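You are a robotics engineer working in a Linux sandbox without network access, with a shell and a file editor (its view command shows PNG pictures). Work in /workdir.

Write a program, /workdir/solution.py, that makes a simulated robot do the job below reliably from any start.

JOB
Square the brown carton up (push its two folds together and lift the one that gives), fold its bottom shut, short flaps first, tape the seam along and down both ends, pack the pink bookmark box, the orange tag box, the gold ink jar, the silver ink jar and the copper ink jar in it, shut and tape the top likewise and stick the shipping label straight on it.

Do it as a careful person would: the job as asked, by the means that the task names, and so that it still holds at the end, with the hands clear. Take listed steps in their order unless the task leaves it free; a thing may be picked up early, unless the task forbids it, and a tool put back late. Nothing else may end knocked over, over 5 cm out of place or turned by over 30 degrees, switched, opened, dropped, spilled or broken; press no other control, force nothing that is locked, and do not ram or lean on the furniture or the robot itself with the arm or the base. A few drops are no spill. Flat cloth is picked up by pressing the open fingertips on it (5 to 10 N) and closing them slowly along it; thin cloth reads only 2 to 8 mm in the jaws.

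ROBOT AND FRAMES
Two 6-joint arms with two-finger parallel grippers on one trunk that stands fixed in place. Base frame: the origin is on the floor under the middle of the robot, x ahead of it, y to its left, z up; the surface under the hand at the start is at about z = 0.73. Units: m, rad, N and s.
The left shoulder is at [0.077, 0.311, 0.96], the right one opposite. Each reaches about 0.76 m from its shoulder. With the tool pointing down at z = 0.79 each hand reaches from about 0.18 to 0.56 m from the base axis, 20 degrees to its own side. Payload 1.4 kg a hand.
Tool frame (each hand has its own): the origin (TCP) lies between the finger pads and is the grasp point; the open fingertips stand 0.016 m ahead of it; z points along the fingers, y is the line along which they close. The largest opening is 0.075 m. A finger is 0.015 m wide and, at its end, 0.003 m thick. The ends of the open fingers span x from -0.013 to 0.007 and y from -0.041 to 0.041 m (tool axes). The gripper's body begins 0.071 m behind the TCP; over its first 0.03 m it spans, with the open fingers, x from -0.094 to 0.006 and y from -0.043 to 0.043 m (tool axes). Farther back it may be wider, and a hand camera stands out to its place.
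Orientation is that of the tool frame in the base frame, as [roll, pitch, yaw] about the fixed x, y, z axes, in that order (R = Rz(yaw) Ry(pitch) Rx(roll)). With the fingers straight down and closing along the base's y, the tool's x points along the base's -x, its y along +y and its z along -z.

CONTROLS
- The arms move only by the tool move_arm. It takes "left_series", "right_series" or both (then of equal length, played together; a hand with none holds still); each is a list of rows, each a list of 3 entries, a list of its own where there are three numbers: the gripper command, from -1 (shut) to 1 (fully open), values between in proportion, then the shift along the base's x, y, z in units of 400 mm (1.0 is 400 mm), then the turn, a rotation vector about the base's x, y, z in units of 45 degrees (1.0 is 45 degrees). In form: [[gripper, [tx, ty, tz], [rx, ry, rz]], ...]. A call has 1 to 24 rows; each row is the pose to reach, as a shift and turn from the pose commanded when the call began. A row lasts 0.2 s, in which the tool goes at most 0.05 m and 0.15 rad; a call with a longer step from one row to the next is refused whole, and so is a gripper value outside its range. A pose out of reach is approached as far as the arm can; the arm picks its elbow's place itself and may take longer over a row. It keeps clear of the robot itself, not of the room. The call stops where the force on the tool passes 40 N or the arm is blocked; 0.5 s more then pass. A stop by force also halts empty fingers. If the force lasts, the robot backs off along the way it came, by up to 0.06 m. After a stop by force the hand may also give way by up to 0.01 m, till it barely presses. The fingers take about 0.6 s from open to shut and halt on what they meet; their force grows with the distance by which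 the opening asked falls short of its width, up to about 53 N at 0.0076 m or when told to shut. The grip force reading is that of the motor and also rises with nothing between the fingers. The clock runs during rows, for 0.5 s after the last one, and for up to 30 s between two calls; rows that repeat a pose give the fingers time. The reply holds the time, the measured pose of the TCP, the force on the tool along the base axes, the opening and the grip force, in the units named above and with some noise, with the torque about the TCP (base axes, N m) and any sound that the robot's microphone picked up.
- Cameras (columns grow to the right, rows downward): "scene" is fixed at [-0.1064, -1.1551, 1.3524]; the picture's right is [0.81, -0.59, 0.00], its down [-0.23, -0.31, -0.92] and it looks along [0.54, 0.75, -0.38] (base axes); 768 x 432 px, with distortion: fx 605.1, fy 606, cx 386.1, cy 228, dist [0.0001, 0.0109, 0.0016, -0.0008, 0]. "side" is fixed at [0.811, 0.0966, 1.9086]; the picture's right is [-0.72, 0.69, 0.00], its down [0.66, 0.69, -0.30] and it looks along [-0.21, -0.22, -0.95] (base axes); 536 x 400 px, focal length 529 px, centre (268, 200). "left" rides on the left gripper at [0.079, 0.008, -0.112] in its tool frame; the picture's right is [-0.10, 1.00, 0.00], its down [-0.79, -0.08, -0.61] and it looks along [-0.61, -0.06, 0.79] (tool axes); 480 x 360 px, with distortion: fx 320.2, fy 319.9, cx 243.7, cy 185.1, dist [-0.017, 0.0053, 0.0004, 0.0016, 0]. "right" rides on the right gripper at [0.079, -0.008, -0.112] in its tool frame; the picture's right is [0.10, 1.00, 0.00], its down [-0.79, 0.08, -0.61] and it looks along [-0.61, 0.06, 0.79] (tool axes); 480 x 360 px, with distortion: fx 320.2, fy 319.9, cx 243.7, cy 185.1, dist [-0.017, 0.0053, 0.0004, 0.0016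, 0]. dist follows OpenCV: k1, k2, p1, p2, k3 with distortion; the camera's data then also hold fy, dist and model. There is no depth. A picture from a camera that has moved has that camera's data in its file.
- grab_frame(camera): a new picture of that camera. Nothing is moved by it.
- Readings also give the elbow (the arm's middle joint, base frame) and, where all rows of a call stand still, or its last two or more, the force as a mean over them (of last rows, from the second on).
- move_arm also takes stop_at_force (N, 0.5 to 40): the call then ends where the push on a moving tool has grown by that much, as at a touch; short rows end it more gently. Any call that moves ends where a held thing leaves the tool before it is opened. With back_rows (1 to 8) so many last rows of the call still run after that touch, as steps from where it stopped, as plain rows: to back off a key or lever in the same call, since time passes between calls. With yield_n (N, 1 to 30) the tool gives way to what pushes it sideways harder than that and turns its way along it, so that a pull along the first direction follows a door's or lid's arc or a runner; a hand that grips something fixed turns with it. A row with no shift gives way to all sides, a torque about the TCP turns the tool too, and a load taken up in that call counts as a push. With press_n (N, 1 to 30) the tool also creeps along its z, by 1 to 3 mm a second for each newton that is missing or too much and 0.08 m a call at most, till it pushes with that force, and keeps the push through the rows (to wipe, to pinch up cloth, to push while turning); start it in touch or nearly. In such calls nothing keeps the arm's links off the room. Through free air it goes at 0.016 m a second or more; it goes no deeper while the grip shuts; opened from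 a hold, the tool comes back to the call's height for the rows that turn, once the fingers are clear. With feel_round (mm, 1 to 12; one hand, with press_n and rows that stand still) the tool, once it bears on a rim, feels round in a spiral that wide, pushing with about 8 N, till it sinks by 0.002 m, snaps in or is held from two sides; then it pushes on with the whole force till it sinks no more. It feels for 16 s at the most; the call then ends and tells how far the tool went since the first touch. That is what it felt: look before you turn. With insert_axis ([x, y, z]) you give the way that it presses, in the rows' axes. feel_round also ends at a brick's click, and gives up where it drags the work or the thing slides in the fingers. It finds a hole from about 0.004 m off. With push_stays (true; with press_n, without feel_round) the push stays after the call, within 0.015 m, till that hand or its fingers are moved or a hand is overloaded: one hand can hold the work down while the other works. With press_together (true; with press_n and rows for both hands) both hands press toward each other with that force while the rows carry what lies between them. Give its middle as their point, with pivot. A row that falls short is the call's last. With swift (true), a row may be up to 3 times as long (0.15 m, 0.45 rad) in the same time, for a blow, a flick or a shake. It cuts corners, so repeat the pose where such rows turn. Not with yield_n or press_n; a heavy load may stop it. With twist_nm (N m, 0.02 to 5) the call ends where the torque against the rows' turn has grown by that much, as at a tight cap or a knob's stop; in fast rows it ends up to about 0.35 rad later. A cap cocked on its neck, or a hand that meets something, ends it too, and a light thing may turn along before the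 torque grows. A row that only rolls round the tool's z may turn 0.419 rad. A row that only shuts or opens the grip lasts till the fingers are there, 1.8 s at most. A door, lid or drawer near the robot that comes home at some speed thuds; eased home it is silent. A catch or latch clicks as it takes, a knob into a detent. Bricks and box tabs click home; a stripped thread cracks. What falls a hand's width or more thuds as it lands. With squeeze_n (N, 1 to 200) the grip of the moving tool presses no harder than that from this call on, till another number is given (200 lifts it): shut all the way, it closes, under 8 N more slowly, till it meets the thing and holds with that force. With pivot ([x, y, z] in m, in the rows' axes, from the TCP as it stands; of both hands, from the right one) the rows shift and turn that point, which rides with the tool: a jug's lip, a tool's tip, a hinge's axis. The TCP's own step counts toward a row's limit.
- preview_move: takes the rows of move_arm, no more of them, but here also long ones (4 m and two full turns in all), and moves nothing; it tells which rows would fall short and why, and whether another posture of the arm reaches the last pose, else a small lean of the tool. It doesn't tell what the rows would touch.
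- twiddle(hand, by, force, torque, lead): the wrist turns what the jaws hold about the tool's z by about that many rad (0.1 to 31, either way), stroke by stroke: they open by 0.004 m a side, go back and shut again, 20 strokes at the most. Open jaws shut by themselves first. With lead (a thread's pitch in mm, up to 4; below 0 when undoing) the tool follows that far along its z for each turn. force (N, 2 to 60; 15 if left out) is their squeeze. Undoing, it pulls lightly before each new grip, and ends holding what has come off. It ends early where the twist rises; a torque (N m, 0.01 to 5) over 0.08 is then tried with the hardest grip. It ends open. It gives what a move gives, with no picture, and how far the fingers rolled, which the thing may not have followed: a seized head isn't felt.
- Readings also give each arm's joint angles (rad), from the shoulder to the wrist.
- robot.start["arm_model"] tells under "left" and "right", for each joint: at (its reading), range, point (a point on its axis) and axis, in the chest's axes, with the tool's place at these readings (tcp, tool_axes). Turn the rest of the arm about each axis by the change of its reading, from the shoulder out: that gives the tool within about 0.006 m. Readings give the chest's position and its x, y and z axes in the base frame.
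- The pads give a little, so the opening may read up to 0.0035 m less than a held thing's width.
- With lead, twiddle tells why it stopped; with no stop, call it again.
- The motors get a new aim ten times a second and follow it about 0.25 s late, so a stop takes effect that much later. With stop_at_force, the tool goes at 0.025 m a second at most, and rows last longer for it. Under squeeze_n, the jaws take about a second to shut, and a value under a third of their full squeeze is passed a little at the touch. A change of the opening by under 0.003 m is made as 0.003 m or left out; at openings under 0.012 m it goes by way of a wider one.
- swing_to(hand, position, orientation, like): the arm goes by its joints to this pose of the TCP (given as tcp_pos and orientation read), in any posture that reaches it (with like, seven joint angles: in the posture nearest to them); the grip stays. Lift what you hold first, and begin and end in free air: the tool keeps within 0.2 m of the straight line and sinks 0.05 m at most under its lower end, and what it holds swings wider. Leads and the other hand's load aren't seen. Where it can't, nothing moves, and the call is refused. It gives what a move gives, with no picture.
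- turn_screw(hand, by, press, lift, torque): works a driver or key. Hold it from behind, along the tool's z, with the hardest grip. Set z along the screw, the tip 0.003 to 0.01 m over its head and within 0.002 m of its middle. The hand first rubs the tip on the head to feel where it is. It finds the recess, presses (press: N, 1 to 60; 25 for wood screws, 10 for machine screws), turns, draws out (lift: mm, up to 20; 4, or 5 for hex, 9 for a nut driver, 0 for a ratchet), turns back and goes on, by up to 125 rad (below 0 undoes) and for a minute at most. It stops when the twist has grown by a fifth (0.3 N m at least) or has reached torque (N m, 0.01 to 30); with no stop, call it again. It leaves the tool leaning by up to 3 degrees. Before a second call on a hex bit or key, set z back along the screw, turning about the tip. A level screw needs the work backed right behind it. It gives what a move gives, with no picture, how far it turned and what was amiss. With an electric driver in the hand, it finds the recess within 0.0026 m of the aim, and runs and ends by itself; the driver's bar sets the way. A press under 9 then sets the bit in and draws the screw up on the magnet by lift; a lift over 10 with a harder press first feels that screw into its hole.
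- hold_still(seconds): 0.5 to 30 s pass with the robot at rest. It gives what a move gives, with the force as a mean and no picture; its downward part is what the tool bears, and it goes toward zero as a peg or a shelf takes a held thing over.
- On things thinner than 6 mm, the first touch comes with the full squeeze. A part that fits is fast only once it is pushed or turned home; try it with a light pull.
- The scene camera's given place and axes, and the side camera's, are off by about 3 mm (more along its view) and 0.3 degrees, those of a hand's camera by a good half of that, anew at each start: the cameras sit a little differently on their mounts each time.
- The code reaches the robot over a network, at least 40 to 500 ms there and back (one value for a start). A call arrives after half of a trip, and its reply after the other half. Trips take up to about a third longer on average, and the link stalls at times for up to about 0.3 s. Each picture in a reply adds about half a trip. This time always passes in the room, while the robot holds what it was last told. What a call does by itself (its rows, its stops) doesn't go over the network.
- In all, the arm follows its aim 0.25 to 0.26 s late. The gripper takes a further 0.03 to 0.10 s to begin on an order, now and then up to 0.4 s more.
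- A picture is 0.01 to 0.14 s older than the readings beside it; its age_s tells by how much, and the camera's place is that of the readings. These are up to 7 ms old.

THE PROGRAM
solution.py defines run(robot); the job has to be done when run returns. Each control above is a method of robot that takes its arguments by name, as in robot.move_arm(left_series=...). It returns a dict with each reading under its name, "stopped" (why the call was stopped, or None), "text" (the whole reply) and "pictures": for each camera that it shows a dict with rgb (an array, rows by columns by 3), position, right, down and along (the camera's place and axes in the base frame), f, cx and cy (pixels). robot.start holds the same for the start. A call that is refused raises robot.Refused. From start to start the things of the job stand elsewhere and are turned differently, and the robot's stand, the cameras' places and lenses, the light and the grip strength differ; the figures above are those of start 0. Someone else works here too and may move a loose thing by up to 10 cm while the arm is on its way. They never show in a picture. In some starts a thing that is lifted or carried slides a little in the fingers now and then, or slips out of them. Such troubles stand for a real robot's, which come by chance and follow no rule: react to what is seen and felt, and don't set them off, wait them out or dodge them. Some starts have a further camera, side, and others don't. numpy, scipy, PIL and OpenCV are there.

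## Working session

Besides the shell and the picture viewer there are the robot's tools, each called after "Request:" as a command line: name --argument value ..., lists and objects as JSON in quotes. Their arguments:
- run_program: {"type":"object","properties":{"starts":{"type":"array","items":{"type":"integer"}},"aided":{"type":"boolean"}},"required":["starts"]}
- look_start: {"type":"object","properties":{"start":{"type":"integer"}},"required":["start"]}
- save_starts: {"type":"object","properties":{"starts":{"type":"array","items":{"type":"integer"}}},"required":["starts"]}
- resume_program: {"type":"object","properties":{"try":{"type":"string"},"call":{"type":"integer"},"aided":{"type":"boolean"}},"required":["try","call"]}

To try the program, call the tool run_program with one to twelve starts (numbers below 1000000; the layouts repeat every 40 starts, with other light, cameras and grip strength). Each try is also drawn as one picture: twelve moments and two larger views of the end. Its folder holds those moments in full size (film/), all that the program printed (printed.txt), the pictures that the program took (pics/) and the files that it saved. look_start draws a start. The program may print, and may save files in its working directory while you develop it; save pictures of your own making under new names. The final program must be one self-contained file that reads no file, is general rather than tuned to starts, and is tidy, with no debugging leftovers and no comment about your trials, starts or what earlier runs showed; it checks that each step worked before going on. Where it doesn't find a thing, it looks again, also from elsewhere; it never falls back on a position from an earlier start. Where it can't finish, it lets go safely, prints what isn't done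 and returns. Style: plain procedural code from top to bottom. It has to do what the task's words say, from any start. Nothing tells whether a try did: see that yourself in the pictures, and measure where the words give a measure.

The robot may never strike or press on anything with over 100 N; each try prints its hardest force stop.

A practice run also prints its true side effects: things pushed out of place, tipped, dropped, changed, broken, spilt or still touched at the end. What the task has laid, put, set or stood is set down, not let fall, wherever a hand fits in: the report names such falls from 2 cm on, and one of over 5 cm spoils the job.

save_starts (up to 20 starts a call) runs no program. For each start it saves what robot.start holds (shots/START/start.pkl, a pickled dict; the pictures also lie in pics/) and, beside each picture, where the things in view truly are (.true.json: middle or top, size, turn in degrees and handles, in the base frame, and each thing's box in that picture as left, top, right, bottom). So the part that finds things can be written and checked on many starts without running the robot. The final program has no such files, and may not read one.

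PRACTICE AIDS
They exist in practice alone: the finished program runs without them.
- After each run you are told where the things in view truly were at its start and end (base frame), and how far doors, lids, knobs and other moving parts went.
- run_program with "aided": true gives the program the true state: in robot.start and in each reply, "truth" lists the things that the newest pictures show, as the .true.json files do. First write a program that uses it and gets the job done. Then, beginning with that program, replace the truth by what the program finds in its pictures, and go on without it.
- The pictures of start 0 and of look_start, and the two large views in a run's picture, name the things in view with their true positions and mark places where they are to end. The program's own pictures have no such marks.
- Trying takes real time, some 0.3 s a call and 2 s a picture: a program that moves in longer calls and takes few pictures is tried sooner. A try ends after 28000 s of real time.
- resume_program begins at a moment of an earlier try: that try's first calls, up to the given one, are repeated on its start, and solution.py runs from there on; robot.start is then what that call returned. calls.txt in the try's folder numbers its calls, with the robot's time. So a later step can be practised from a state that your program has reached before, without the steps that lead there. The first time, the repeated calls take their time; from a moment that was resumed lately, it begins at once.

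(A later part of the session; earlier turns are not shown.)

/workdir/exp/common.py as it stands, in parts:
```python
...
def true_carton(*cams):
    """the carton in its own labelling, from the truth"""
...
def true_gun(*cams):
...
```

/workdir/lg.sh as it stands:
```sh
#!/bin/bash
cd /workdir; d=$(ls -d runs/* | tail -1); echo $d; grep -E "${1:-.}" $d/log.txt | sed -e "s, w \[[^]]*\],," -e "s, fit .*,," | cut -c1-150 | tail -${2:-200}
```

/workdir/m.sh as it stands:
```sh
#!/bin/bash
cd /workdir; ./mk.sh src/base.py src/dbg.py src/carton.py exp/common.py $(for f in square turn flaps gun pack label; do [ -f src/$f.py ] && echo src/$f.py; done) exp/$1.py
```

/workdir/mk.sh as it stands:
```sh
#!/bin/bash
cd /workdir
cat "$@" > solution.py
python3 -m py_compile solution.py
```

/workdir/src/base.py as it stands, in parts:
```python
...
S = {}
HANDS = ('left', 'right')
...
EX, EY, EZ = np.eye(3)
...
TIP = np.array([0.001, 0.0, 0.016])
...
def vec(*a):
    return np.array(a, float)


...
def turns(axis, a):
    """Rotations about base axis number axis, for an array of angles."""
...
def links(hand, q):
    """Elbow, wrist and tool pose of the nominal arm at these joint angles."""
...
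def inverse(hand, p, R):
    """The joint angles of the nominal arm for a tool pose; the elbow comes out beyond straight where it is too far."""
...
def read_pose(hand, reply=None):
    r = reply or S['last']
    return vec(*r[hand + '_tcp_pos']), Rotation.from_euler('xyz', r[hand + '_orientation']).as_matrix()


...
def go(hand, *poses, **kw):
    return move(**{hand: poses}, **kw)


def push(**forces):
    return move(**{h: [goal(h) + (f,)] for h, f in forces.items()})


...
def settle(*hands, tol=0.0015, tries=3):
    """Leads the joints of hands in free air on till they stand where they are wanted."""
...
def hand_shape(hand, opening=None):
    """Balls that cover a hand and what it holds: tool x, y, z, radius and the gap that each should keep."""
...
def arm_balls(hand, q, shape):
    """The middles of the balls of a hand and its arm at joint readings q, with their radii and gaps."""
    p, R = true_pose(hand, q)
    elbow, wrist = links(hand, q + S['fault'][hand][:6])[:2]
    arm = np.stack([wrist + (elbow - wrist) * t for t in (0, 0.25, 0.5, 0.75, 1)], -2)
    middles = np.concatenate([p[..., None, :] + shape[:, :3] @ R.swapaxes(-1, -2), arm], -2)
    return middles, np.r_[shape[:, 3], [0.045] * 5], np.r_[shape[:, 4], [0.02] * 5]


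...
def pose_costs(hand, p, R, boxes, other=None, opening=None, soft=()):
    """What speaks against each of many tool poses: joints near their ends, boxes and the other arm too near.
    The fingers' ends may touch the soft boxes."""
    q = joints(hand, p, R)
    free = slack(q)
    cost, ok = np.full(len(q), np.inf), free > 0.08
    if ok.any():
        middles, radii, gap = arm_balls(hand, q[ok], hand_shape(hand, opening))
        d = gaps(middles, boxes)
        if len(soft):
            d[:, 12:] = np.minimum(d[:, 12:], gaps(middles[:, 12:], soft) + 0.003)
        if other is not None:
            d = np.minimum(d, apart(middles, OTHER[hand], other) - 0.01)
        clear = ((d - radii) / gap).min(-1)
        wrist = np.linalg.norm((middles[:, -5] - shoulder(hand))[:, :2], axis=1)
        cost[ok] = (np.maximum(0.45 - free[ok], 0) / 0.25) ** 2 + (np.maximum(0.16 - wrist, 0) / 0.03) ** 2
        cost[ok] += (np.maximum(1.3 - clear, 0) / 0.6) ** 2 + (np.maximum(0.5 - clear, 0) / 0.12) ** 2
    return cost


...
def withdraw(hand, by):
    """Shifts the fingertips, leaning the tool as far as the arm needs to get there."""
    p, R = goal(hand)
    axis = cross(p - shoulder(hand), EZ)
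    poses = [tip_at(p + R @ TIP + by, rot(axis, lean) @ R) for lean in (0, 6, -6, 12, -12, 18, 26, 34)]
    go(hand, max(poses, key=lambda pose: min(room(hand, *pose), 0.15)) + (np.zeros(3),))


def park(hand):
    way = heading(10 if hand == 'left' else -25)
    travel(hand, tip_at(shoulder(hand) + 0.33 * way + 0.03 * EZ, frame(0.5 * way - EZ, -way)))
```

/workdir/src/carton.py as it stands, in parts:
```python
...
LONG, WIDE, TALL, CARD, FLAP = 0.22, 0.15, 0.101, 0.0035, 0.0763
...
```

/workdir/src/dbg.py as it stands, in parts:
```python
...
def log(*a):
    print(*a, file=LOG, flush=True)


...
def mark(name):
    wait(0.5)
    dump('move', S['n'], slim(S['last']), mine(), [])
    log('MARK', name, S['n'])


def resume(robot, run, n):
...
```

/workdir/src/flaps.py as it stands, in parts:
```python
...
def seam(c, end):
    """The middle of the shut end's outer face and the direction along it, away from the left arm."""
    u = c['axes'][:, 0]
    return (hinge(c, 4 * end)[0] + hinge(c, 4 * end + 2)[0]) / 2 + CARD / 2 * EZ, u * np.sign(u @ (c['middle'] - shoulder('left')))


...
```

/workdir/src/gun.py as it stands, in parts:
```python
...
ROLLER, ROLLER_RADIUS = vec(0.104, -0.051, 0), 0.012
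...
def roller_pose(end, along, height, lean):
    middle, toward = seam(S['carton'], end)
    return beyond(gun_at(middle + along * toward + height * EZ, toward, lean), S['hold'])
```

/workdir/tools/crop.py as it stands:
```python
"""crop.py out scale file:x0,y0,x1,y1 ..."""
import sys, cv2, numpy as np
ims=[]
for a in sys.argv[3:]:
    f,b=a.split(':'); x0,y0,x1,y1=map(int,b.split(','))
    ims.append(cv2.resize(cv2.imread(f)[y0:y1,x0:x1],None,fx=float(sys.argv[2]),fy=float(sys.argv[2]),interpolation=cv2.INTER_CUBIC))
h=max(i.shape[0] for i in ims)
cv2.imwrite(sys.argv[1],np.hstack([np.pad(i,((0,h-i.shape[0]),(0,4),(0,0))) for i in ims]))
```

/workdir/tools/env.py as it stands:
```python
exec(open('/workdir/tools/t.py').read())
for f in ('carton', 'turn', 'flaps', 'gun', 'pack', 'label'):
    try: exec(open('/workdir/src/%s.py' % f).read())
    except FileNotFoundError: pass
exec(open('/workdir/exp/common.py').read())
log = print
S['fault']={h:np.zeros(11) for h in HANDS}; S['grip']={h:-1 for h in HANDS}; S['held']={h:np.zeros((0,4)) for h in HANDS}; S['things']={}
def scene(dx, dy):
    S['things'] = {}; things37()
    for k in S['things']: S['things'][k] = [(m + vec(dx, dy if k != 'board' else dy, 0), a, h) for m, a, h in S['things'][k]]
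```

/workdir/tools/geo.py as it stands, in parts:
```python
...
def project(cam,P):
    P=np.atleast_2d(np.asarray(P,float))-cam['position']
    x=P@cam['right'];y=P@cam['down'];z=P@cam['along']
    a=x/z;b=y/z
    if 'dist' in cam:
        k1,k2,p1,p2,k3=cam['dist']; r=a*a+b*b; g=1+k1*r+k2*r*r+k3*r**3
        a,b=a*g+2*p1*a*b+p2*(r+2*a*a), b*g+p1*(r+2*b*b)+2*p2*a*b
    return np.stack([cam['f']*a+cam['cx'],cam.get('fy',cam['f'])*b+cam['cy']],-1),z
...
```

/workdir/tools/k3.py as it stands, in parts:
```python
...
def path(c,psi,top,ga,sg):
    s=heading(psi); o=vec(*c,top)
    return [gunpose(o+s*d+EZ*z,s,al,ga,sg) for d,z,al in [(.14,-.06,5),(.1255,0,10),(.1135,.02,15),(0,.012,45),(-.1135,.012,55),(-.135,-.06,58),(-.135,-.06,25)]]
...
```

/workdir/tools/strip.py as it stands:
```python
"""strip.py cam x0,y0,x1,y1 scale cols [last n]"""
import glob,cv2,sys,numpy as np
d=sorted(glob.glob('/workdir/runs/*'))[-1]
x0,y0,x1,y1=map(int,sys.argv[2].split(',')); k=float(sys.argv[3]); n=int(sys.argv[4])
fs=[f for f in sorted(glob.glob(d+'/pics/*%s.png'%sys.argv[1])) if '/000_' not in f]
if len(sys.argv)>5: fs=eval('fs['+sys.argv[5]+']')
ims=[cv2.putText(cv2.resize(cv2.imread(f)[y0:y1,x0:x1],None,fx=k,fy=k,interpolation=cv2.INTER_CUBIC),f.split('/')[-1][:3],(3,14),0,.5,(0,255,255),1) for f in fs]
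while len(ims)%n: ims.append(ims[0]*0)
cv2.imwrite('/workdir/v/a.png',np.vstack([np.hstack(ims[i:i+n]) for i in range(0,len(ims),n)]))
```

View /workdir/v/a.png

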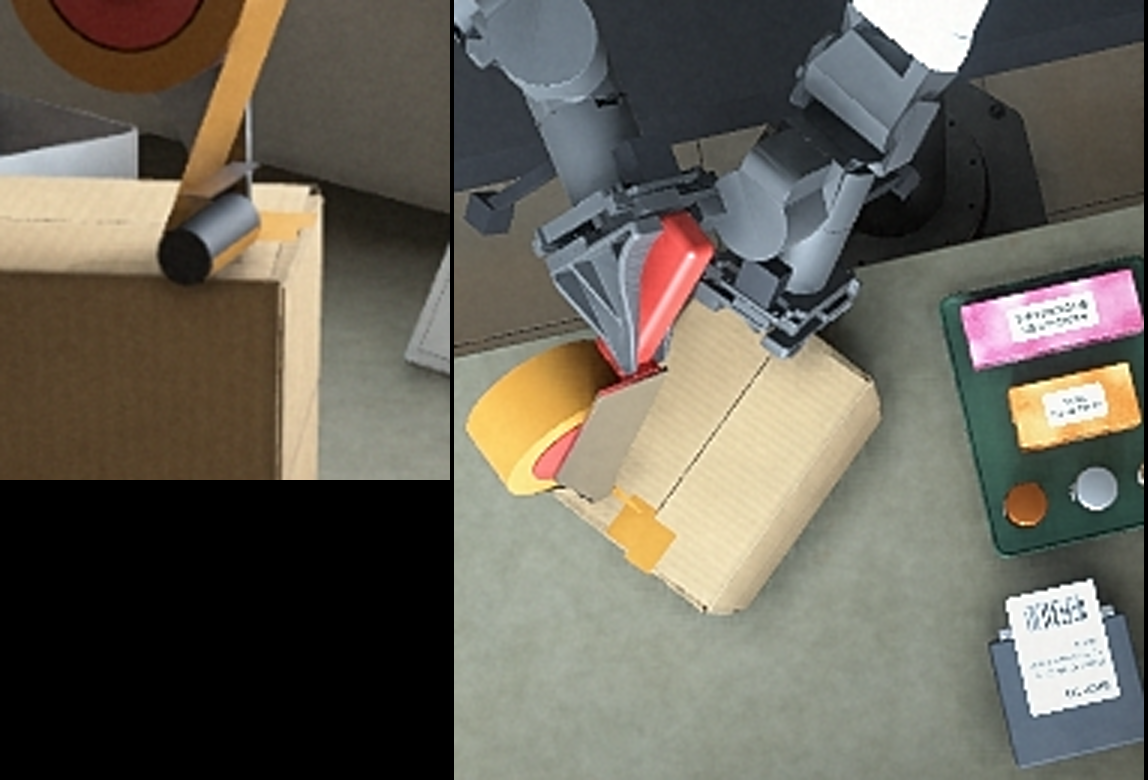

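```bash
cd /workdir; cat tools/geo.py; python3 - <<'EOF'
s=open('src/base.py').read()
s=s.replace('''    elbow, wrist = links(hand, q + S['fault'][hand][:6])[:2]
    arm = np.stack([wrist + (elbow - wrist) * t for t in (0, 0.25, 0.5, 0.75, 1)], -2)
    middles = np.concatenate([p[..., None, :] + shape[:, :3] @ R.swapaxes(-1, -2), arm], -2)
    return middles, np.r_[shape[:, 3], [0.045] * 5], np.r_[shape[:, 4], [0.02] * 5]''','''    q = q + S['fault'][hand][:6]
    elbow, wrist = links(hand, q)[:2]
    link = turns(2, q[..., 0]) @ turns(1, q[..., 1] + q[..., 2] + q[..., 3] - np.pi / 2)
    motor = [wrist + link @ vec(x, 0, z) for x, z in ((0.074, 0.06), (0.074, 0.095), (0.035, 0.03))]
    arm = np.stack(motor + [wrist + (elbow - wrist) * t for t in (0, 0.25, 0.5, 0.75, 1)], -2)
    middles = np.concatenate([p[..., None, :] + shape[:, :3] @ R.swapaxes(-1, -2), arm], -2)
    return middles, np.r_[shape[:, 3], [0.036] * 3, [0.045] * 5], np.r_[shape[:, 4], [0.02] * 8]''')
open('src/base.py','w').write(s)
EOF
cat > tools/ov.py <<'EOF'
"""ov.py run n...: draws the arms' balls on snaps"""
import sys; sys.path.insert(0,'tools')
from env import *
from geo import project
import pickle
f=open('runs/%s/rec.pkl'%sys.argv[1],'rb'); ims=[]
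while True:
    try: r=pickle.load(f)
    except Exception: break
    if r[0]=='move': S.update(r[3]); last=r[2]
    if r[0]=='snap' and str(r[1]) in sys.argv[2:]:
        pic=r[3]; im=cv2.resize(pic['rgb'][...,::-1],None,fx=1.5,fy=1.5)
        for h in HANDS:
            m,rad,_=arm_balls(h,inverse(h,*read_pose(h,last)),hand_shape(h))
            uv=project(pic,m); z=(m-vec(*pic['position']))@vec(*pic['along'])
            for a,b,c in zip(uv,rad,z): cv2.circle(im,(int(a[0]*1.5),int(a[1]*1.5)),max(1,int(1.5*pic['f']*b/c)),(0,255,0) if h=='left' else (255,0,255),1)
        ims.append(im)
H=max(i.shape[0] for i in ims)
cv2.imwrite('v/a.png',np.hstack([np.pad(i,((0,H-i.shape[0]),(0,0),(0,0))) for i in ims]))
EOF
python3 tools/ov.py 054_start37 237 253
```

```text
import numpy as np, cv2
def project(cam,P):
    P=np.atleast_2d(np.asarray(P,float))-cam['position']
    x=P@cam['right'];y=P@cam['down'];z=P@cam['along']
    a=x/z;b=y/z
    if 'dist' in cam:
        k1,k2,p1,p2,k3=cam['dist']; r=a*a+b*b; g=1+k1*r+k2*r*r+k3*r**3
        a,b=a*g+2*p1*a*b+p2*(r+2*a*a), b*g+p1*(r+2*b*b)+2*p2*a*b
    return np.stack([cam['f']*a+cam['cx'],cam.get('fy',cam['f'])*b+cam['cy']],-1),z
def ortho(cam,x0,x1,y0,y1,z,res):
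    xs=np.arange(x1,x0,-res); ys=np.arange(y1,y0,-res)
    X,Y=np.meshgrid(xs,ys,indexing='ij')
    uv,d=project(cam,np.stack([X.ravel(),Y.ravel(),np.full(X.size,z)],1))
    uv[d<0.02]=-1e4
    m=uv.reshape(X.shape+(2,)).astype(np.float32)
    return cv2.remap(cam['rgb'],m[...,0],m[...,1],cv2.INTER_CUBIC)
def ray(cam,u,v):
    K=np.array([[cam['f'],0,cam['cx']],[0,cam.get('fy',cam['f']),cam['cy']],[0,0,1.]])
    p=cv2.undistortPoints(np.array([[[u,v]]],float),K,np.array(cam.get('dist',np.zeros(5)),float))[0,0]
    d=p[0]*np.array(cam['right'])+p[1]*np.array(cam['down'])+np.array(cam['along'])
    return d/np.linalg.norm(d)
def on_z(cam,u,v,z):
    d=ray(cam,u,v); p=np.array(cam['position']); return p+d*(z-p[2])/d[2]Traceback (most recent call last):
  File "/workdir/tools/ov.py", line 16, in <module>
    for a,b,c in zip(uv,rad,z): cv2.circle(im,(int(a[0]*1.5),int(a[1]*1.5)),max(1,int(1.5*pic['f']*b/c)),(0,255,0) if h=='left' else (255,0,255),1)
                                               ~~~^^^^^^^^^^
TypeError: only length-1 arrays can be converted to Python scalars
```

View /workdir/v/a.png

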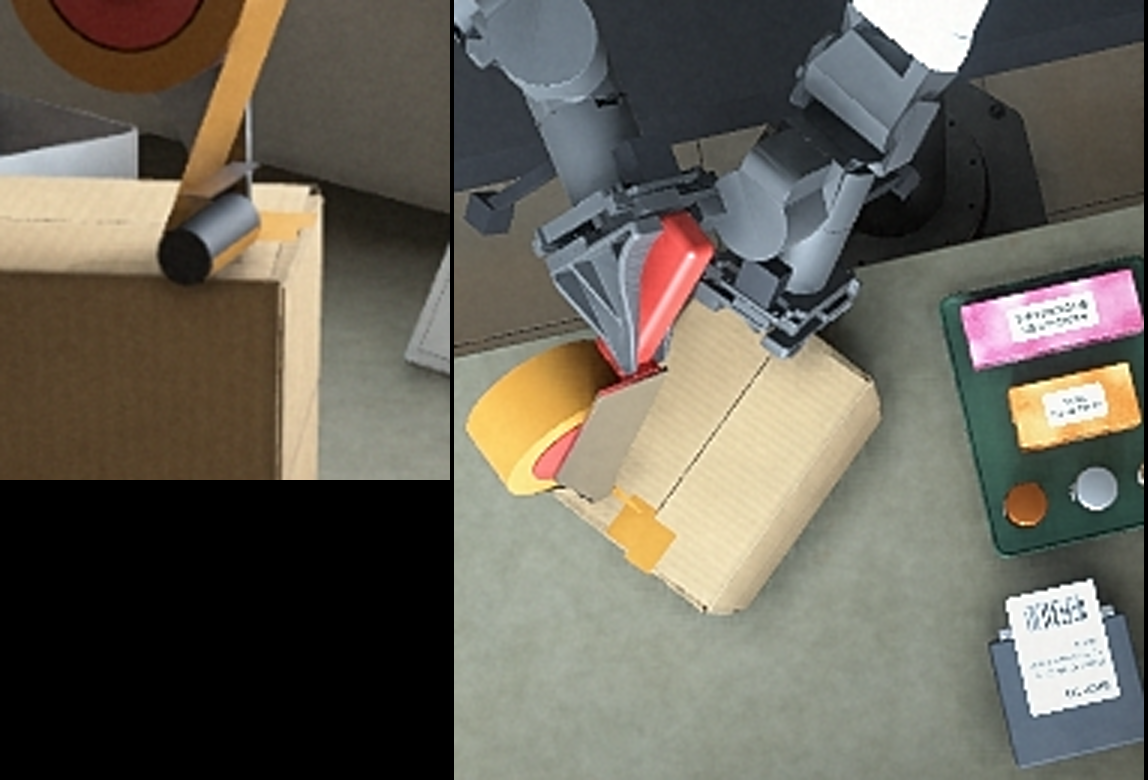

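```bash
cd /workdir; sed -i "s/uv=project(pic,m); z=.*/uv,z=project(pic,m)/" tools/ov.py; python3 tools/ov.py 054_start37 237 253
```

```text
(no output)
```

View /workdir/v/a.png

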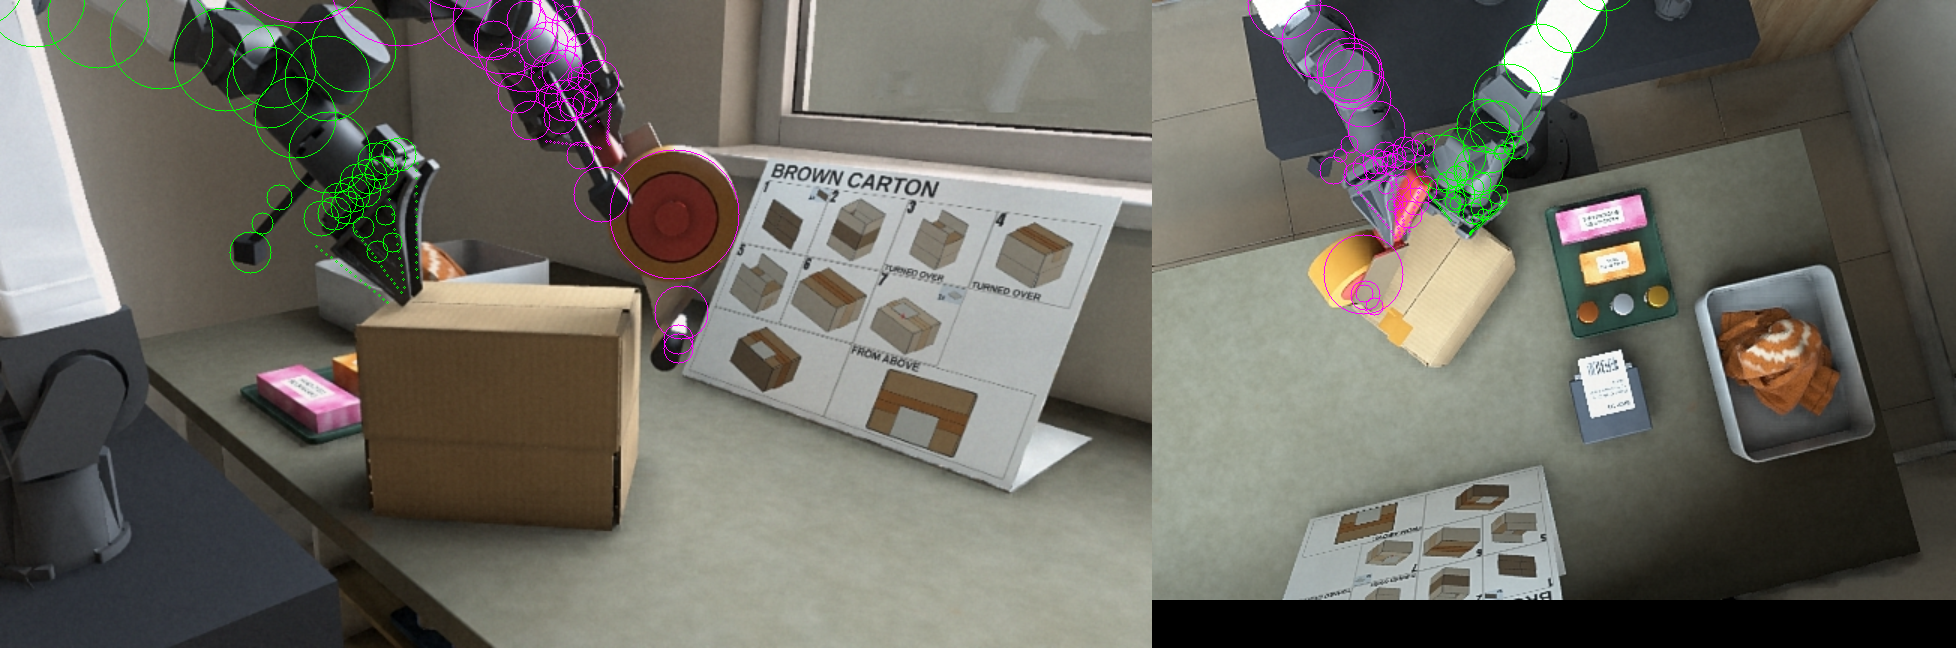

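```bash
cd /workdir; sed -i 's/wrist = np.linalg.norm((middles\[:, -5\] - shoulder/wrist = np.linalg.norm((middles[:, -5] - shoulder/' src/base.py; cat > exp/a3.py <<'EOF'

def run(robot):
    resume(robot, '054_start37', 236)
    L, R = LONG / 2 + CARD, ROLLER_RADIUS
    s = seam(S['carton'], 0)[1]
    go('right', roller_pose(0, L + R + 0.03, -0.03, 3), roller_pose(0, L + R + 0.015, -0.052, 3), step=.01)
    settle('right', tries=1)
    true_gun('scene')
    go('right', roller_pose(0, L + R, -0.052, 3) + (-3 * s,), step=.005)
    true_carton('scene')
    for along, height, lean, force in ((L + R, -0.025, 3, -3 * s), (L + R, 0, 5, -3 * s), (L + .7 * R, .7 * R, 8, -2 * s - 3 * EZ), (L - .005, R, 10, -5 * EZ), (L - .05, R, 15, -5 * EZ), (L - .1, R, 15, -5 * EZ)):
        go('right', roller_pose(0, along, height, lean) + (force,), step=.006)
        true_carton('scene')
    true_gun('side')
    mark('half')
    push(left=0 * EZ)
    withdraw('left', 0.03 * EZ - 0.03 * s)
    S['point']['left'] = TIP
    park('left')
    true_carton('scene', 'side')
    mark('alone')
    for along, height, lean, force in ((-.05, R, 35, -5 * EZ), (-L + .005, R, 50, -5 * EZ), (-L - .7 * R, .7 * R, 52, s - 3 * EZ), (-L - R, 0, 55, s - 1 * EZ), (-L - R, -.025, 55, s - EZ), (-L - R, -.055, 55, s - EZ)):
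        go('right', roller_pose(0, along, height, lean) + (force,), step=.006)
        true_carton('scene')
    true_carton('side')
    mark('down')
EOF
./m.sh a3; python3 tools/dry.py 054_start37 236; grep -E "roll|travel" /tmp/dry/log.txt
```

```text
dry ok 39 calls 341 s
travel left 0.003 [0.027 0.145]
```

Request:
resume_program --try "054_start37" --call 236 --aided true

```text
start 37: the program ran to its end; ended at 347 s after 39 calls; force stops 0; side effects: tape gun is still touched; picture: runs/055_start37/film.png
truly, at the start (base frame, m): brown carton middle [0.46, -0.155, 0.732], turned -90.0 degrees; pink bookmark box middle [0.385, 0.105, 0.746], turned -90.0 degrees; brown carton inside top [0.415, -0.155, 0.808], turned -90.0 degrees; orange tag box middle [0.47, 0.105, 0.75], turned -90.0 degrees; gold ink jar middle [0.548, 0.169, 0.754], turned -90.0 degrees; silver ink jar middle [0.548, 0.105, 0.754], turned -90.0 degrees; copper ink jar middle [0.548, 0.041, 0.754], turned -90.0 degrees; shipping label middle [0.677, 0.04, 0.805], turned -90.0 degrees; brown carton left bottom flap middle [0.375, -0.12, 0.738], turned to 0.0 degrees (shut 90.0, open 0.0); brown carton front bottom flap middle [0.371, -0.155, 0.732], turned to 0.0 degrees (shut 90.0, open 0.0); brown carton left wall middle [0.46, -0.12, 0.738], turned to 2.0 degrees (shut 90.0, open 0.0); brown carton back bottom flap middle [0.371, -0.305, 0.741], turned to 0.0 degrees (shut 90.0, open 0.0); brown carton right bottom flap middle [0.375, -0.34, 0.734], turned to -0.0 degrees (shut 90.0, open 0.0); brown carton back wall middle [0.46, -0.305, 0.741], turned to 178.0 degrees (shut 90.0, open 0.0); brown carton left top flap middle [0.545, -0.12, 0.738],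 turned to 0.0 degrees (shut 90.0, open 0.0); brown carton right wall middle [0.46, -0.34, 0.734], turned to 2.0 degrees (shut 90.0, open 0.0)
truly, at the end (base frame, m): brown carton middle [0.51, -0.148, 0.856], turned 132.0 degrees; pink bookmark box middle [0.385, 0.105, 0.746], turned -90.0 degrees; brown carton inside top [0.453, -0.2, 0.901], turned 132.0 degrees; orange tag box middle [0.47, 0.105, 0.75], turned -90.0 degrees; gold ink jar middle [0.548, 0.169, 0.754], turned -90.0 degrees; silver ink jar middle [0.548, 0.105, 0.754], turned -90.0 degrees; copper ink jar middle [0.548, 0.041, 0.754], turned -90.0 degrees; shipping label middle [0.677, 0.04, 0.805], turned -90.0 degrees; red tape gun middle [0.296, -0.039, 0.973], turned -48.0 degrees; brown carton right wall middle [0.376, -0.115, 0.856], turned to 87.4 degrees (shut 90.0, open 0.0); brown carton right bottom flap middle [0.4, -0.144, 0.902], turned to 91.6 degrees (shut 90.0, open 0.0); brown carton right top flap middle [0.376, -0.115, 0.772], turned to -0.0 degrees (shut 90.0, open 0.0); brown carton back bottom flap middle [0.42, -0.221, 0.907], turned to 90.3 degrees (shut 90.0, open 0.0); brown carton front bottom flap middle [0.482, -0.174, 0.907], turned to 90.3 degrees (shut 90.0, open 0.0); brown carton back wall middle [0.392, -0.247, 0.856], turned to 92.6 degrees (shut 90.0, open 0.0); order tray middle [0.465, 0.105, 0.735], turned -90.0 degrees
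truly, parts that move: brown carton left bottom flap turns from 90 (shut) to 0 (open) degrees: 0 at the start, 0 to 93.5 on the way, 93.5 at the end; brown carton front bottom flap turns from 90 (shut) to 0 (open) degrees: 0 at the start, 0 to 90.4 on the way, 90.3 at the end; brown carton left wall turns from 90 (shut) to 0 (open) degrees: 2 at the start, 2 to 87.4 on the way, 87.4 at the end; brown carton back bottom flap turns from 90 (shut) to 0 (open) degrees: 0 at the start, 0 to 90.4 on the way, 90.3 at the end; brown carton right bottom flap turns from 90 (shut) to 0 (open) degrees: -0 at the start, -0 to 91.6 on the way, 91.6 at the end; brown carton back wall turns from 90 (shut) to 0 (open) degrees: 178 at the start, 92.6 to 178 on the way, 92.6 at the end; brown carton left top flap turns from 90 (shut) to 0 (open) degrees: 0 at the start, 0 to 0 on the way, 0 at the end; brown carton right wall turns from 90 (shut) to 0 (open) degrees: 2 at the start, 2 to 87.4 on the way, 87.4 at the end
```

```bash
cd /workdir; ./lg.sh . 60; python3 tools/strip.py scene 130,60,520,370 0.95 5
```

```text
runs/055_start37
resumed 054_start37 236 301.3
  #237 r [ 546. -303.  851.] e [ 1. -2. -6.] F [ 4. -2. -4.] w21.8/59 
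  #238 r [ 547. -302.  855.] e [ 1. -0. -2.] F [ 0. -1. -6.] w21.8/59 
   > #239 {'name': 'red tape gun', 'centre': [0.564, -0.333, 0.999], 'size': [0.307, 0.125, 0.058], 'yaw': -41.0, 'tilt': 90, 'foot_top_z': [0.844, 1.
  #240 r [ 541. -295.  861.] e [ 6. -5.  4.] F [ 6. -6. -2.] w21.8/59 
   > #241 carton [ 451. -197.  856.] u [ 0.67 -0.74  0.  ] open 87 [90. 94. 90. 92.  1.  0.  1. -0.]
  #242 r [ 540. -295.  883.] e [ 5. -5. -0.] F [ 2. -3. -6.] w21.8/59 
   > #243 carton [ 451. -197.  856.] u [ 0.67 -0.74  0.  ] open 87 [90. 94. 90. 92.  1.  0.  1. -0.]
  #244 r [ 539. -290.  912.] e [ 4. -0.  4.] F [ 2. -2. -6.] w21.8/58 
   > #245 carton [ 451. -197.  856.] u [ 0.67 -0.74  0.  ] open 87 [90. 94. 90. 92.  1.  0.  1. -0.]
  #246 r [ 524. -272.  917.] e [-9. 15.  0.] F [ 4. -2.  0.] w21.8/59 
     ! heard: rip
   > #247 carton [ 451. -198.  856.] u [ 0.67 -0.74 -0.  ] open 87 [90. 94. 90. 92.  1.  0.  1. -0.]
  #248 r [ 515. -271.  917.] e [-9.  7. -4.] F [ 3. -2.  2.] w21.8/59 
   > #249 carton [ 451. -198.  856.] u [ 0.67 -0.74 -0.  ] open 87 [90. 94. 90. 92.  1.  0.  1. -0.]
  #250 r [ 485. -243.  917.] e [-8.  2. -4.] F [ 2. -2.  2.] w21.8/59 
     ! heard: rip
   > #251 carton [ 451. -198.  856.] u [ 0.67 -0.74 -0.  ] open 87 [90. 94. 90. 92.  1.  0.  1. -0.]
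  #252 r [ 453. -208.  917.] e [-7. -1. -4.] F [3. 0. 1.] w21.8/59 
     ! heard: rip
   > #253 carton [ 451. -198.  856.] u [ 0.67 -0.74 -0.  ] open 87 [90. 94. 90. 92.  1.  0.  1. -0.]
   > #254 {'name': 'red tape gun', 'centre': [0.453, -0.216, 1.07], 'size': [0.307, 0.125, 0.058], 'yaw': -50.0, 'tilt': 89, 'foot_top_z': [0.906, 1.2
MARK half 255
  #256 l [ 390. -131.  910.] e [0. 1. 1.] F [-2.  3.  4.] w30.0/0 
     ! heard: rip
  #257 l [ 371. -110.  930.] e [ 2. -0. -9.] F [ 2. -2.  0.] w30.0/0 
travel left 0.003 [0.027 0.145]
  #258 l [384. 360. 984.] e [-1.  3. -6.] F [ 2. -0.  1.] w30.0/0 
   > #260 carton [ 451. -198.  856.] u [ 0.67 -0.74  0.  ] open 87 [90. 94. 90. 92.  1.  0.  1. -0.]
MARK alone 261
  #262 r [ 415. -163.  919.] e [-2. -3. -2.] F [2. 0. 2.] w21.8/59 
     ! heard: rip, rip, rip
   > #263 carton [ 451. -197.  856.] u [ 0.67 -0.74 -0.  ] open 87 [90. 94. 90. 92.  1.  0.  1. -0.]
  #264 r [ 369. -109.  902.] e [ -9.   8. -19.] F [ 0.  0. -3.] w21.8/59 
     ! heard: rip, rip
   > #265 carton [ 451. -197.  856.] u [ 0.67 -0.74 -0.  ] open 87 [90. 94. 90. 92.  1.  0.  1. -0.]
  #266 r [ 364. -109.  905.] e [ -5.  -2. -13.] F [ 1. -2. -3.] w21.8/59 
   > #267 carton [ 451. -197.  856.] u [ 0.67 -0.74 -0.  ] open 87 [90. 94. 90. 92.  1.  0.  1. -0.]
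  #268 r [ 366. -109.  907.] e [-0. -4. -2.] F [ 0.  1. -2.] w21.8/59 
   > #269 carton [ 451. -197.  856.] u [ 0.67 -0.74 -0.  ] open 87 [90. 94. 90. 92.  1.  0.  1. -0.]
  #270 r [ 366. -110.  883.] e [-0. -6. -1.] F [ 1.  1. -2.] w21.8/59 
   > #271 carton [ 451. -197.  856.] u [ 0.67 -0.74 -0.  ] open 87 [90. 94. 90. 92.  1.  0.  1. -0.]
  #272 r [ 366. -110.  854.] e [-1. -6.  0.] F [-0.  0. -3.] w21.8/59 
   > #273 carton [ 451. -197.  856.] u [ 0.67 -0.74 -0.  ] open 87 [90. 94. 90. 92.  1.  0.  1. -0.]
   > #274 carton [ 451. -197.  856.] u [ 0.67 -0.74 -0.  ] open 87 [90. 94. 90. 92.  1.  0.  1. -0.]
MARK down 275
```

View /workdir/v/a.png

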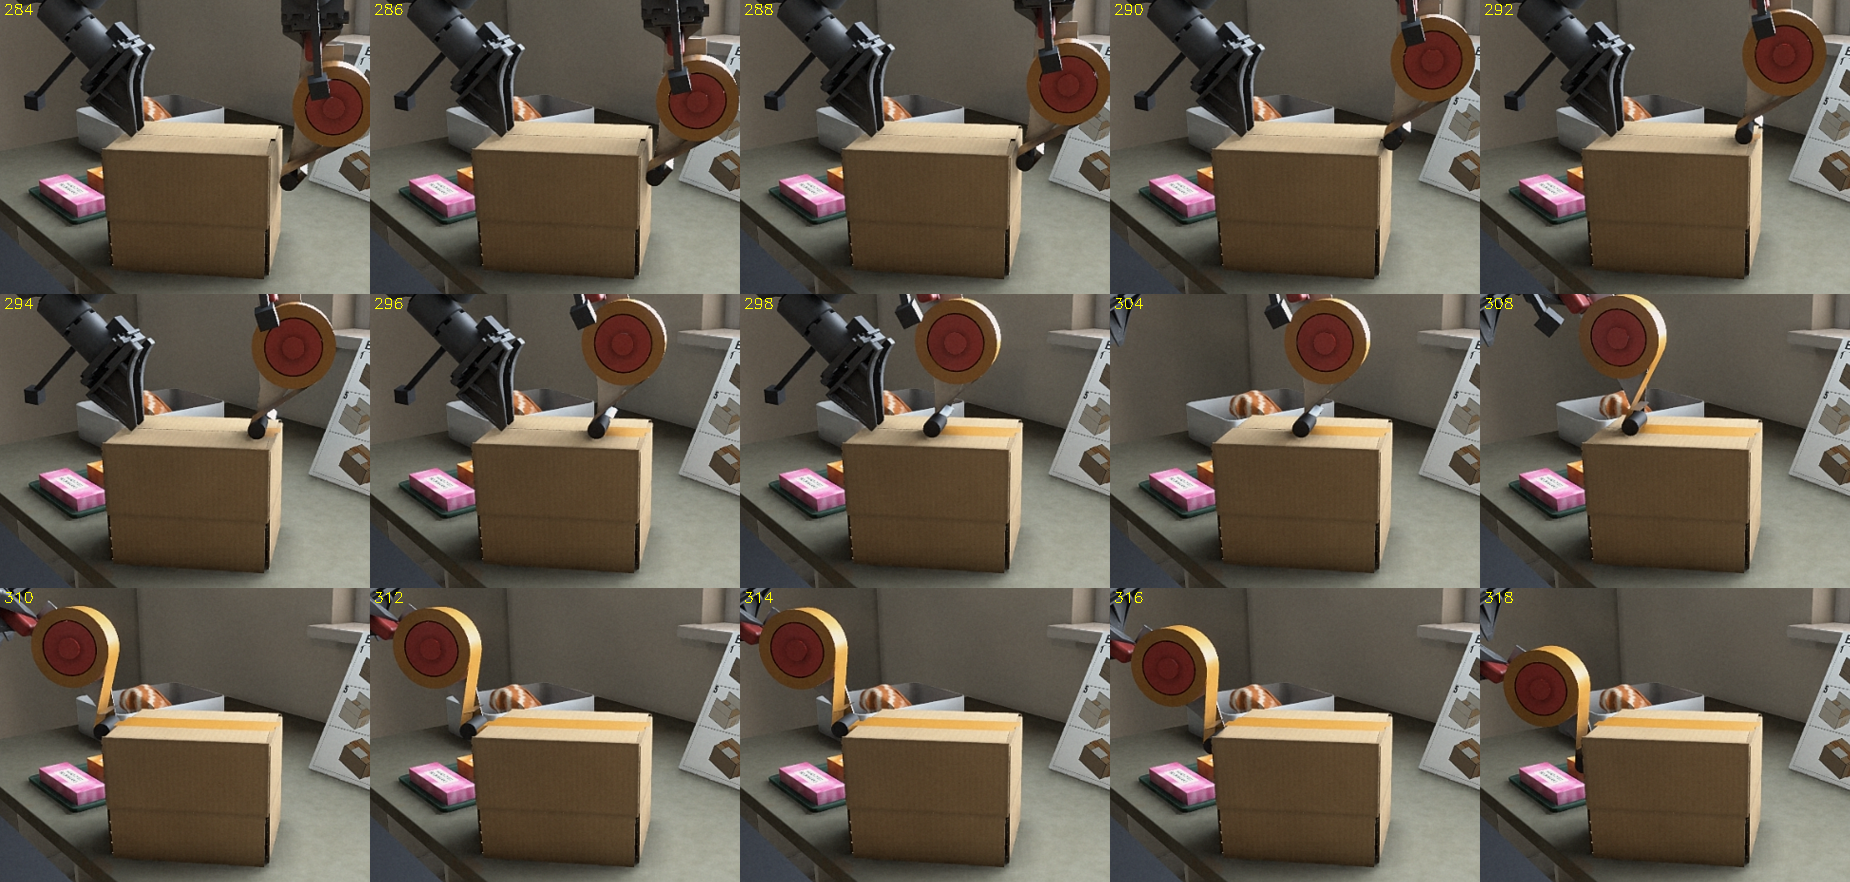

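```bash
cd /workdir; d=runs/055_start37; python3 tools/crop.py v/a.png 5 $d/pics/286_scene.png:380,160,480,280 $d/pics/288_scene.png:380,160,480,280 $d/pics/318_scene.png:190,160,290,280  $(ls $d/pics/*side.png | tail -1):170,80,280,200; cp v/a.png v/b.png
```

```text
(no output)
```

View /workdir/v/b.png

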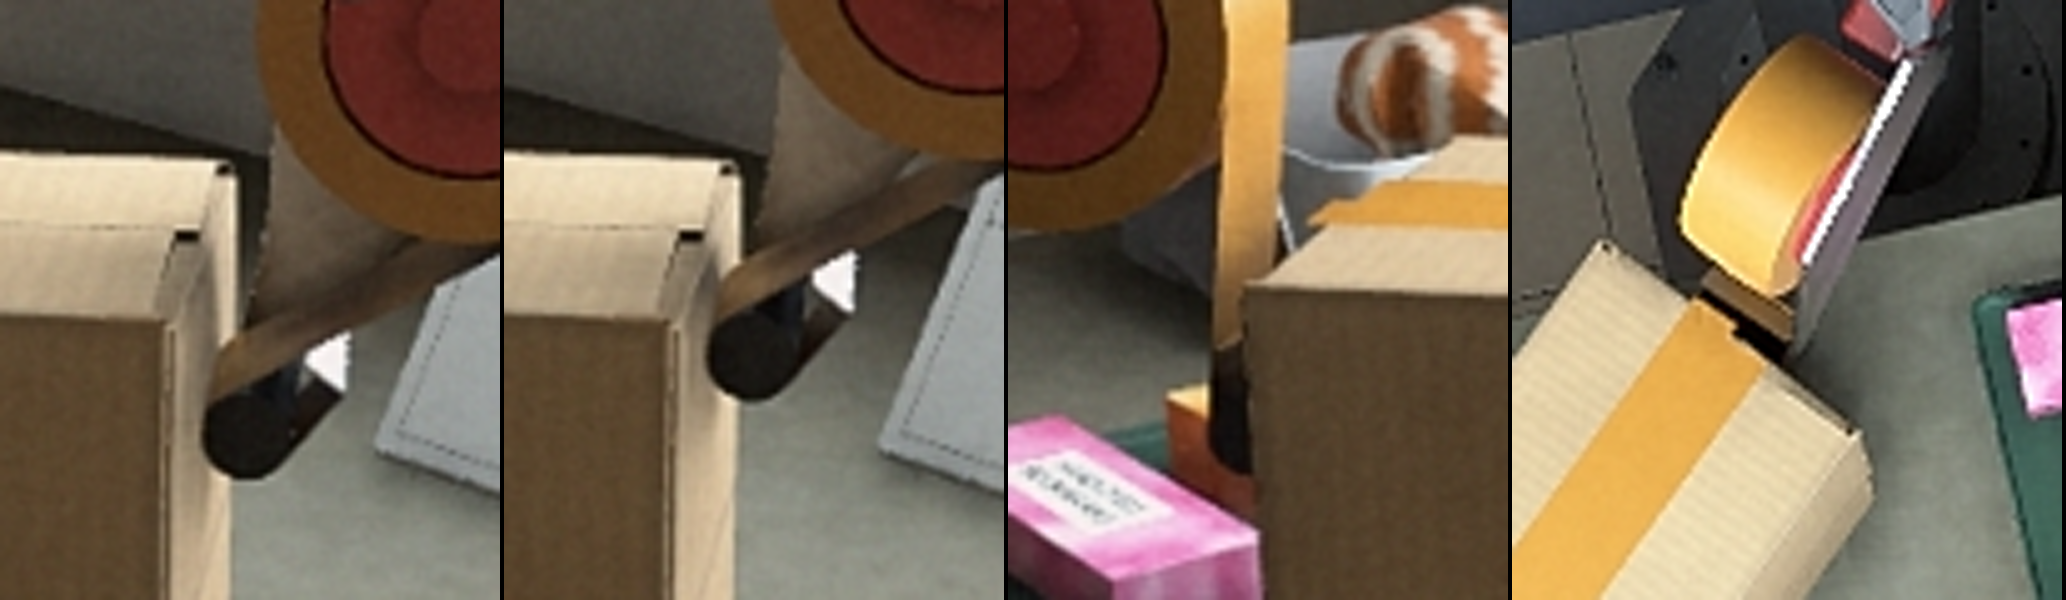

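```bash
cd /workdir; cat > exp/a3.py <<'EOF'

def run(robot):
    resume(robot, '055_start37', 255)
    L, R = LONG / 2 + CARD, ROLLER_RADIUS
    s = seam(S['carton'], 0)[1]
    go('right', roller_pose(0, L - .1, R + .03, 15) + (0 * EZ,), step=.01)
    go('right', roller_pose(0, L + R + 0.03, R + .03, 3), roller_pose(0, L + R + 0.03, -0.01, 3), step=.02)
    for lean, force, a, b in ((0, 3, -.005, -.03), (0, 7, -.05, -.025), (-20, 4, -.05, -.02), (-20, 8, -.05, -.005)):
        log('TRY', lean, force, a, b)
        go('right', roller_pose(0, L + R + 0.02, a, lean) + (0 * EZ,), step=.01)
        go('right', roller_pose(0, L + R, a, lean), step=.005)
        push(right=-force * s)
        go('right', roller_pose(0, L + R, b, lean), step=.006)
        true_carton('scene')
    go('right', roller_pose(0, L + R + 0.05, a, lean) + (0 * EZ,), step=.01)
    true_carton('scene')
EOF
./m.sh a3; python3 tools/dry.py 055_start37 255
```

```text
Traceback (most recent call last):
  File "/workdir/tools/dry.py", line 43, in <module>
    runpy.run_path('/workdir/solution.py')['run'](r)
    ~~~~~~~~~~~~~~~~~~~~~~~~~~~~~~~~~~~~~~~~~~~~~^^^
  File "/workdir/solution.py", line 1110, in run
    go('right', roller_pose(0, L + R + 0.05, a, lean) + (0 * EZ,), step=.01)
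    ~~^^^^^^^^^^^^^^^^^^^^^^^^^^^^^^^^^^^^^^^^^^^^^^^^^^^^^^^^^^^^^^^^^^^^^^
  File "/workdir/solution.py", line 265, in go
    return move(**{hand: poses}, **kw)
  File "/workdir/solution.py", line 261, in move
    return play({h: path + path[-1:] * rest for h, path in plan.items()}, **(options or {}))
  File "/workdir/solution.py", line 217, in play
    raise Trouble('a pose is out of the %s arm\'s reach' % h)
<run_path>.Trouble: a pose is out of the right arm's reach
```

Request:
resume_program --try "055_start37" --call 255 --aided true

```text
start 37: the program crashed; ended at 352 s after 22 calls; force stops 0; side effects: carton back bottom is still touched; carton front bottom is still touched; tape gun is still touched; picture: runs/056_start37/film.png
truly, at the start (base frame, m): brown carton middle [0.46, -0.155, 0.732], turned -90.0 degrees; pink bookmark box middle [0.385, 0.105, 0.746], turned -90.0 degrees; brown carton inside top [0.415, -0.155, 0.808], turned -90.0 degrees; orange tag box middle [0.47, 0.105, 0.75], turned -90.0 degrees; gold ink jar middle [0.548, 0.169, 0.754], turned -90.0 degrees; silver ink jar middle [0.548, 0.105, 0.754], turned -90.0 degrees; copper ink jar middle [0.548, 0.041, 0.754], turned -90.0 degrees; shipping label middle [0.677, 0.04, 0.805], turned -90.0 degrees; brown carton left bottom flap middle [0.375, -0.12, 0.738], turned to 0.0 degrees (shut 90.0, open 0.0); brown carton front bottom flap middle [0.371, -0.155, 0.732], turned to 0.0 degrees (shut 90.0, open 0.0); brown carton left wall middle [0.46, -0.12, 0.738], turned to 2.0 degrees (shut 90.0, open 0.0); brown carton back bottom flap middle [0.371, -0.305, 0.741], turned to 0.0 degrees (shut 90.0, open 0.0); brown carton right bottom flap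 middle [0.375, -0.34, 0.734], turned to -0.0 degrees (shut 90.0, open 0.0); brown carton back wall middle [0.46, -0.305, 0.741], turned to 178.0 degrees (shut 90.0, open 0.0); brown carton left top flap middle [0.545, -0.12, 0.738], turned to 0.0 degrees (shut 90.0, open 0.0); brown carton right wall middle [0.46, -0.34, 0.734], turned to 2.0 degrees (shut 90.0, open 0.0)
truly, at the end (base frame, m): brown carton middle [0.51, -0.148, 0.856], turned 132.0 degrees; pink bookmark box middle [0.385, 0.105, 0.746], turned -90.0 degrees; brown carton inside top [0.453, -0.2, 0.901], turned 132.0 degrees; orange tag box middle [0.47, 0.105, 0.75], turned -90.0 degrees; gold ink jar middle [0.548, 0.169, 0.754], turned -90.0 degrees; silver ink jar middle [0.548, 0.105, 0.754], turned -90.0 degrees; copper ink jar middle [0.548, 0.041, 0.754], turned -90.0 degrees; shipping label middle [0.677, 0.04, 0.805], turned -90.0 degrees; brown carton right bottom flap middle [0.4, -0.144, 0.902], turned to 91.6 degrees (shut 90.0, open 0.0); brown carton right wall middle [0.376, -0.115, 0.856], turned to 87.4 degrees (shut 90.0, open 0.0); red tape gun middle [0.541, -0.3, 1.033], turned 138.0 degrees; brown carton back bottom flap middle [0.42, -0.221, 0.907], turned to 90.4 degrees (shut 90.0, open 0.0); brown carton front bottom flap middle [0.482, -0.174, 0.907], turned to 90.4 degrees (shut 90.0, open 0.0); brown carton back wall middle [0.392, -0.247, 0.856], turned to 92.6 degrees (shut 90.0, open 0.0); brown carton right top flap middle [0.376, -0.115, 0.771], turned to -0.0 degrees (shut 90.0, open 0.0); brown carton left bottom flap middle [0.502, -0.251, 0.901], turned to 93.5 degrees (shut 90.0, open 0.0)
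truly, parts that move: brown carton left bottom flap turns from 90 (shut) to 0 (open) degrees: 0 at the start, 0 to 93.5 on the way, 93.5 at the end; brown carton front bottom flap turns from 90 (shut) to 0 (open) degrees: 0 at the start, 0 to 90.4 on the way, 90.4 at the end; brown carton left wall turns from 90 (shut) to 0 (open) degrees: 2 at the start, 2 to 2 on the way, 2 at the end; brown carton back bottom flap turns from 90 (shut) to 0 (open) degrees: 0 at the start, 0 to 90.4 on the way, 90.4 at the end; brown carton right bottom flap turns from 90 (shut) to 0 (open) degrees: -0 at the start, -0 to 91.6 on the way, 91.6 at the end; brown carton back wall turns from 90 (shut) to 0 (open) degrees: 178 at the start, 92.6 to 178 on the way, 92.6 at the end; brown carton left top flap turns from 90 (shut) to 0 (open) degrees: 0 at the start, 0 to 0 on the way, 0 at the end; brown carton right wall turns from 90 (shut) to 0 (open) degrees: 2 at the start, 2 to 87.4 on the way, 87.4 at the end
Traceback (most recent call last):
  File "solution.py", line 1110, in run
    go('right', roller_pose(0, L + R + 0.05, a, lean) + (0 * EZ,), step=.01)
    ~~^^^^^^^^^^^^^^^^^^^^^^^^^^^^^^^^^^^^^^^^^^^^^^^^^^^^^^^^^^^^^^^^^^^^^^
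  File "solution.py", line 265, in go
    return move(**{hand: poses}, **kw)
  File "solution.py", line 261, in move
    return play({h: path + path[-1:] * rest for h, path in plan.items()}, **(options or {}))
  File "solution.py", line 217, in play
    raise Trouble('a pose is out of the %s arm\'s reach' % h)
<run_path>.Trouble: a pose is out of the right arm's reach
```

```bash
cd /workdir; ./lg.sh . 60; python3 tools/strip.py scene 380,140,510,300 3 5
```

```text
runs/056_start37
resumed 055_start37 255 320.7
  #256 r [ 461. -203.  951.] e [ 1.  4. -0.] F [-2. -1. -7.] w21.8/58 
     ! heard: rip
  #257 r [ 558. -314.  896.] e [ 2. -1. -3.] F [ 5. -2. -2.] w21.8/59 
     ! heard: snap
TRY 0 3 -0.005 -0.03
  #258 r [ 552. -304.  910.] e [4. 1. 6.] F [-4.  2. -6.] w21.8/59 
  #259 r [ 544. -295.  905.] e [ 9. -5.  1.] F [ 6. -3. -3.] w21.8/59 
  #260 r [ 543. -292.  904.] e [ 8. -2.  1.] F [ 6. -5. -2.] w21.8/59 
  #261 r [ 544. -293.  881.] e [ 8. -3.  2.] F [ 7. -5. -1.] w21.8/60 
   > #262 carton [ 451. -198.  856.] u [ 0.67 -0.74 -0.  ] open 87 [90. 94. 90. 92.  1.  0.  1. -0.]
TRY 0 7 -0.05 -0.025
  #263 r [ 550. -305.  860.] e [ 2. -1.  1.] F [-4.  2. -6.] w21.8/59 
  #264 r [ 543. -296.  858.] e [ 8. -6. -1.] F [ 5. -3. -2.] w21.8/59 
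  #265 r [ 539. -291.  857.] e [ 4. -1. -2.] F [ 8. -8. -3.] w21.8/59 
     ! heard: rip
  #266 r [ 537. -290.  879.] e [ 2. -0. -5.] F [ 5. -6. -7.] w21.8/59 
     ! heard: rip
   > #267 carton [ 451. -198.  856.] u [ 0.67 -0.74 -0.  ] open 87 [90. 94. 90. 92.  1.  0.  1. -0.]
TRY -20 4 -0.05 -0.02
  #268 r [ 550. -307.  862.] e [ 2. -2.  3.] F [-4.  2. -6.] w21.8/59 
  #269 r [ 541. -295.  854.] e [ 5. -5. -5.] F [ 5. -4. -3.] w21.8/59 
     ! heard: snap
  #270 r [ 539. -292.  854.] e [ 3. -2. -5.] F [ 6. -5. -4.] w21.8/59 
  #271 r [ 538. -292.  893.] e [ 3. -2.  4.] F [-3. -1. -7.] w21.8/59 
     ! heard: rip, rip
   > #272 carton [ 451. -198.  856.] u [ 0.67 -0.74 -0.  ] open 87 [90. 94. 90. 92.  1.  0.  1. -0.]
TRY -20 8 -0.05 -0.005
  #273 r [ 554. -305.  868.] e [ 6. -0.  9.] F [-3.  3. -4.] w21.8/59 
     ! heard: snap
  #274 r [ 542. -294.  853.] e [ 6. -4. -5.] F [ 6. -5. -2.] w21.8/59 
  #275 r [ 535. -288.  853.] e [ 0.  2. -6.] F [10. -8. -4.] w21.8/59 
  #276 r [ 453. -211.  952.] e [-82.  79.  48.] F [-2.  1. -3.] w21.8/59 
     ! heard: rip, rip, snap
   > #277 carton [ 451. -198.  856.] u [ 0.67 -0.74 -0.  ] open 87 [90. 94. 90. 92.  1.  0.  1. -0.]
```

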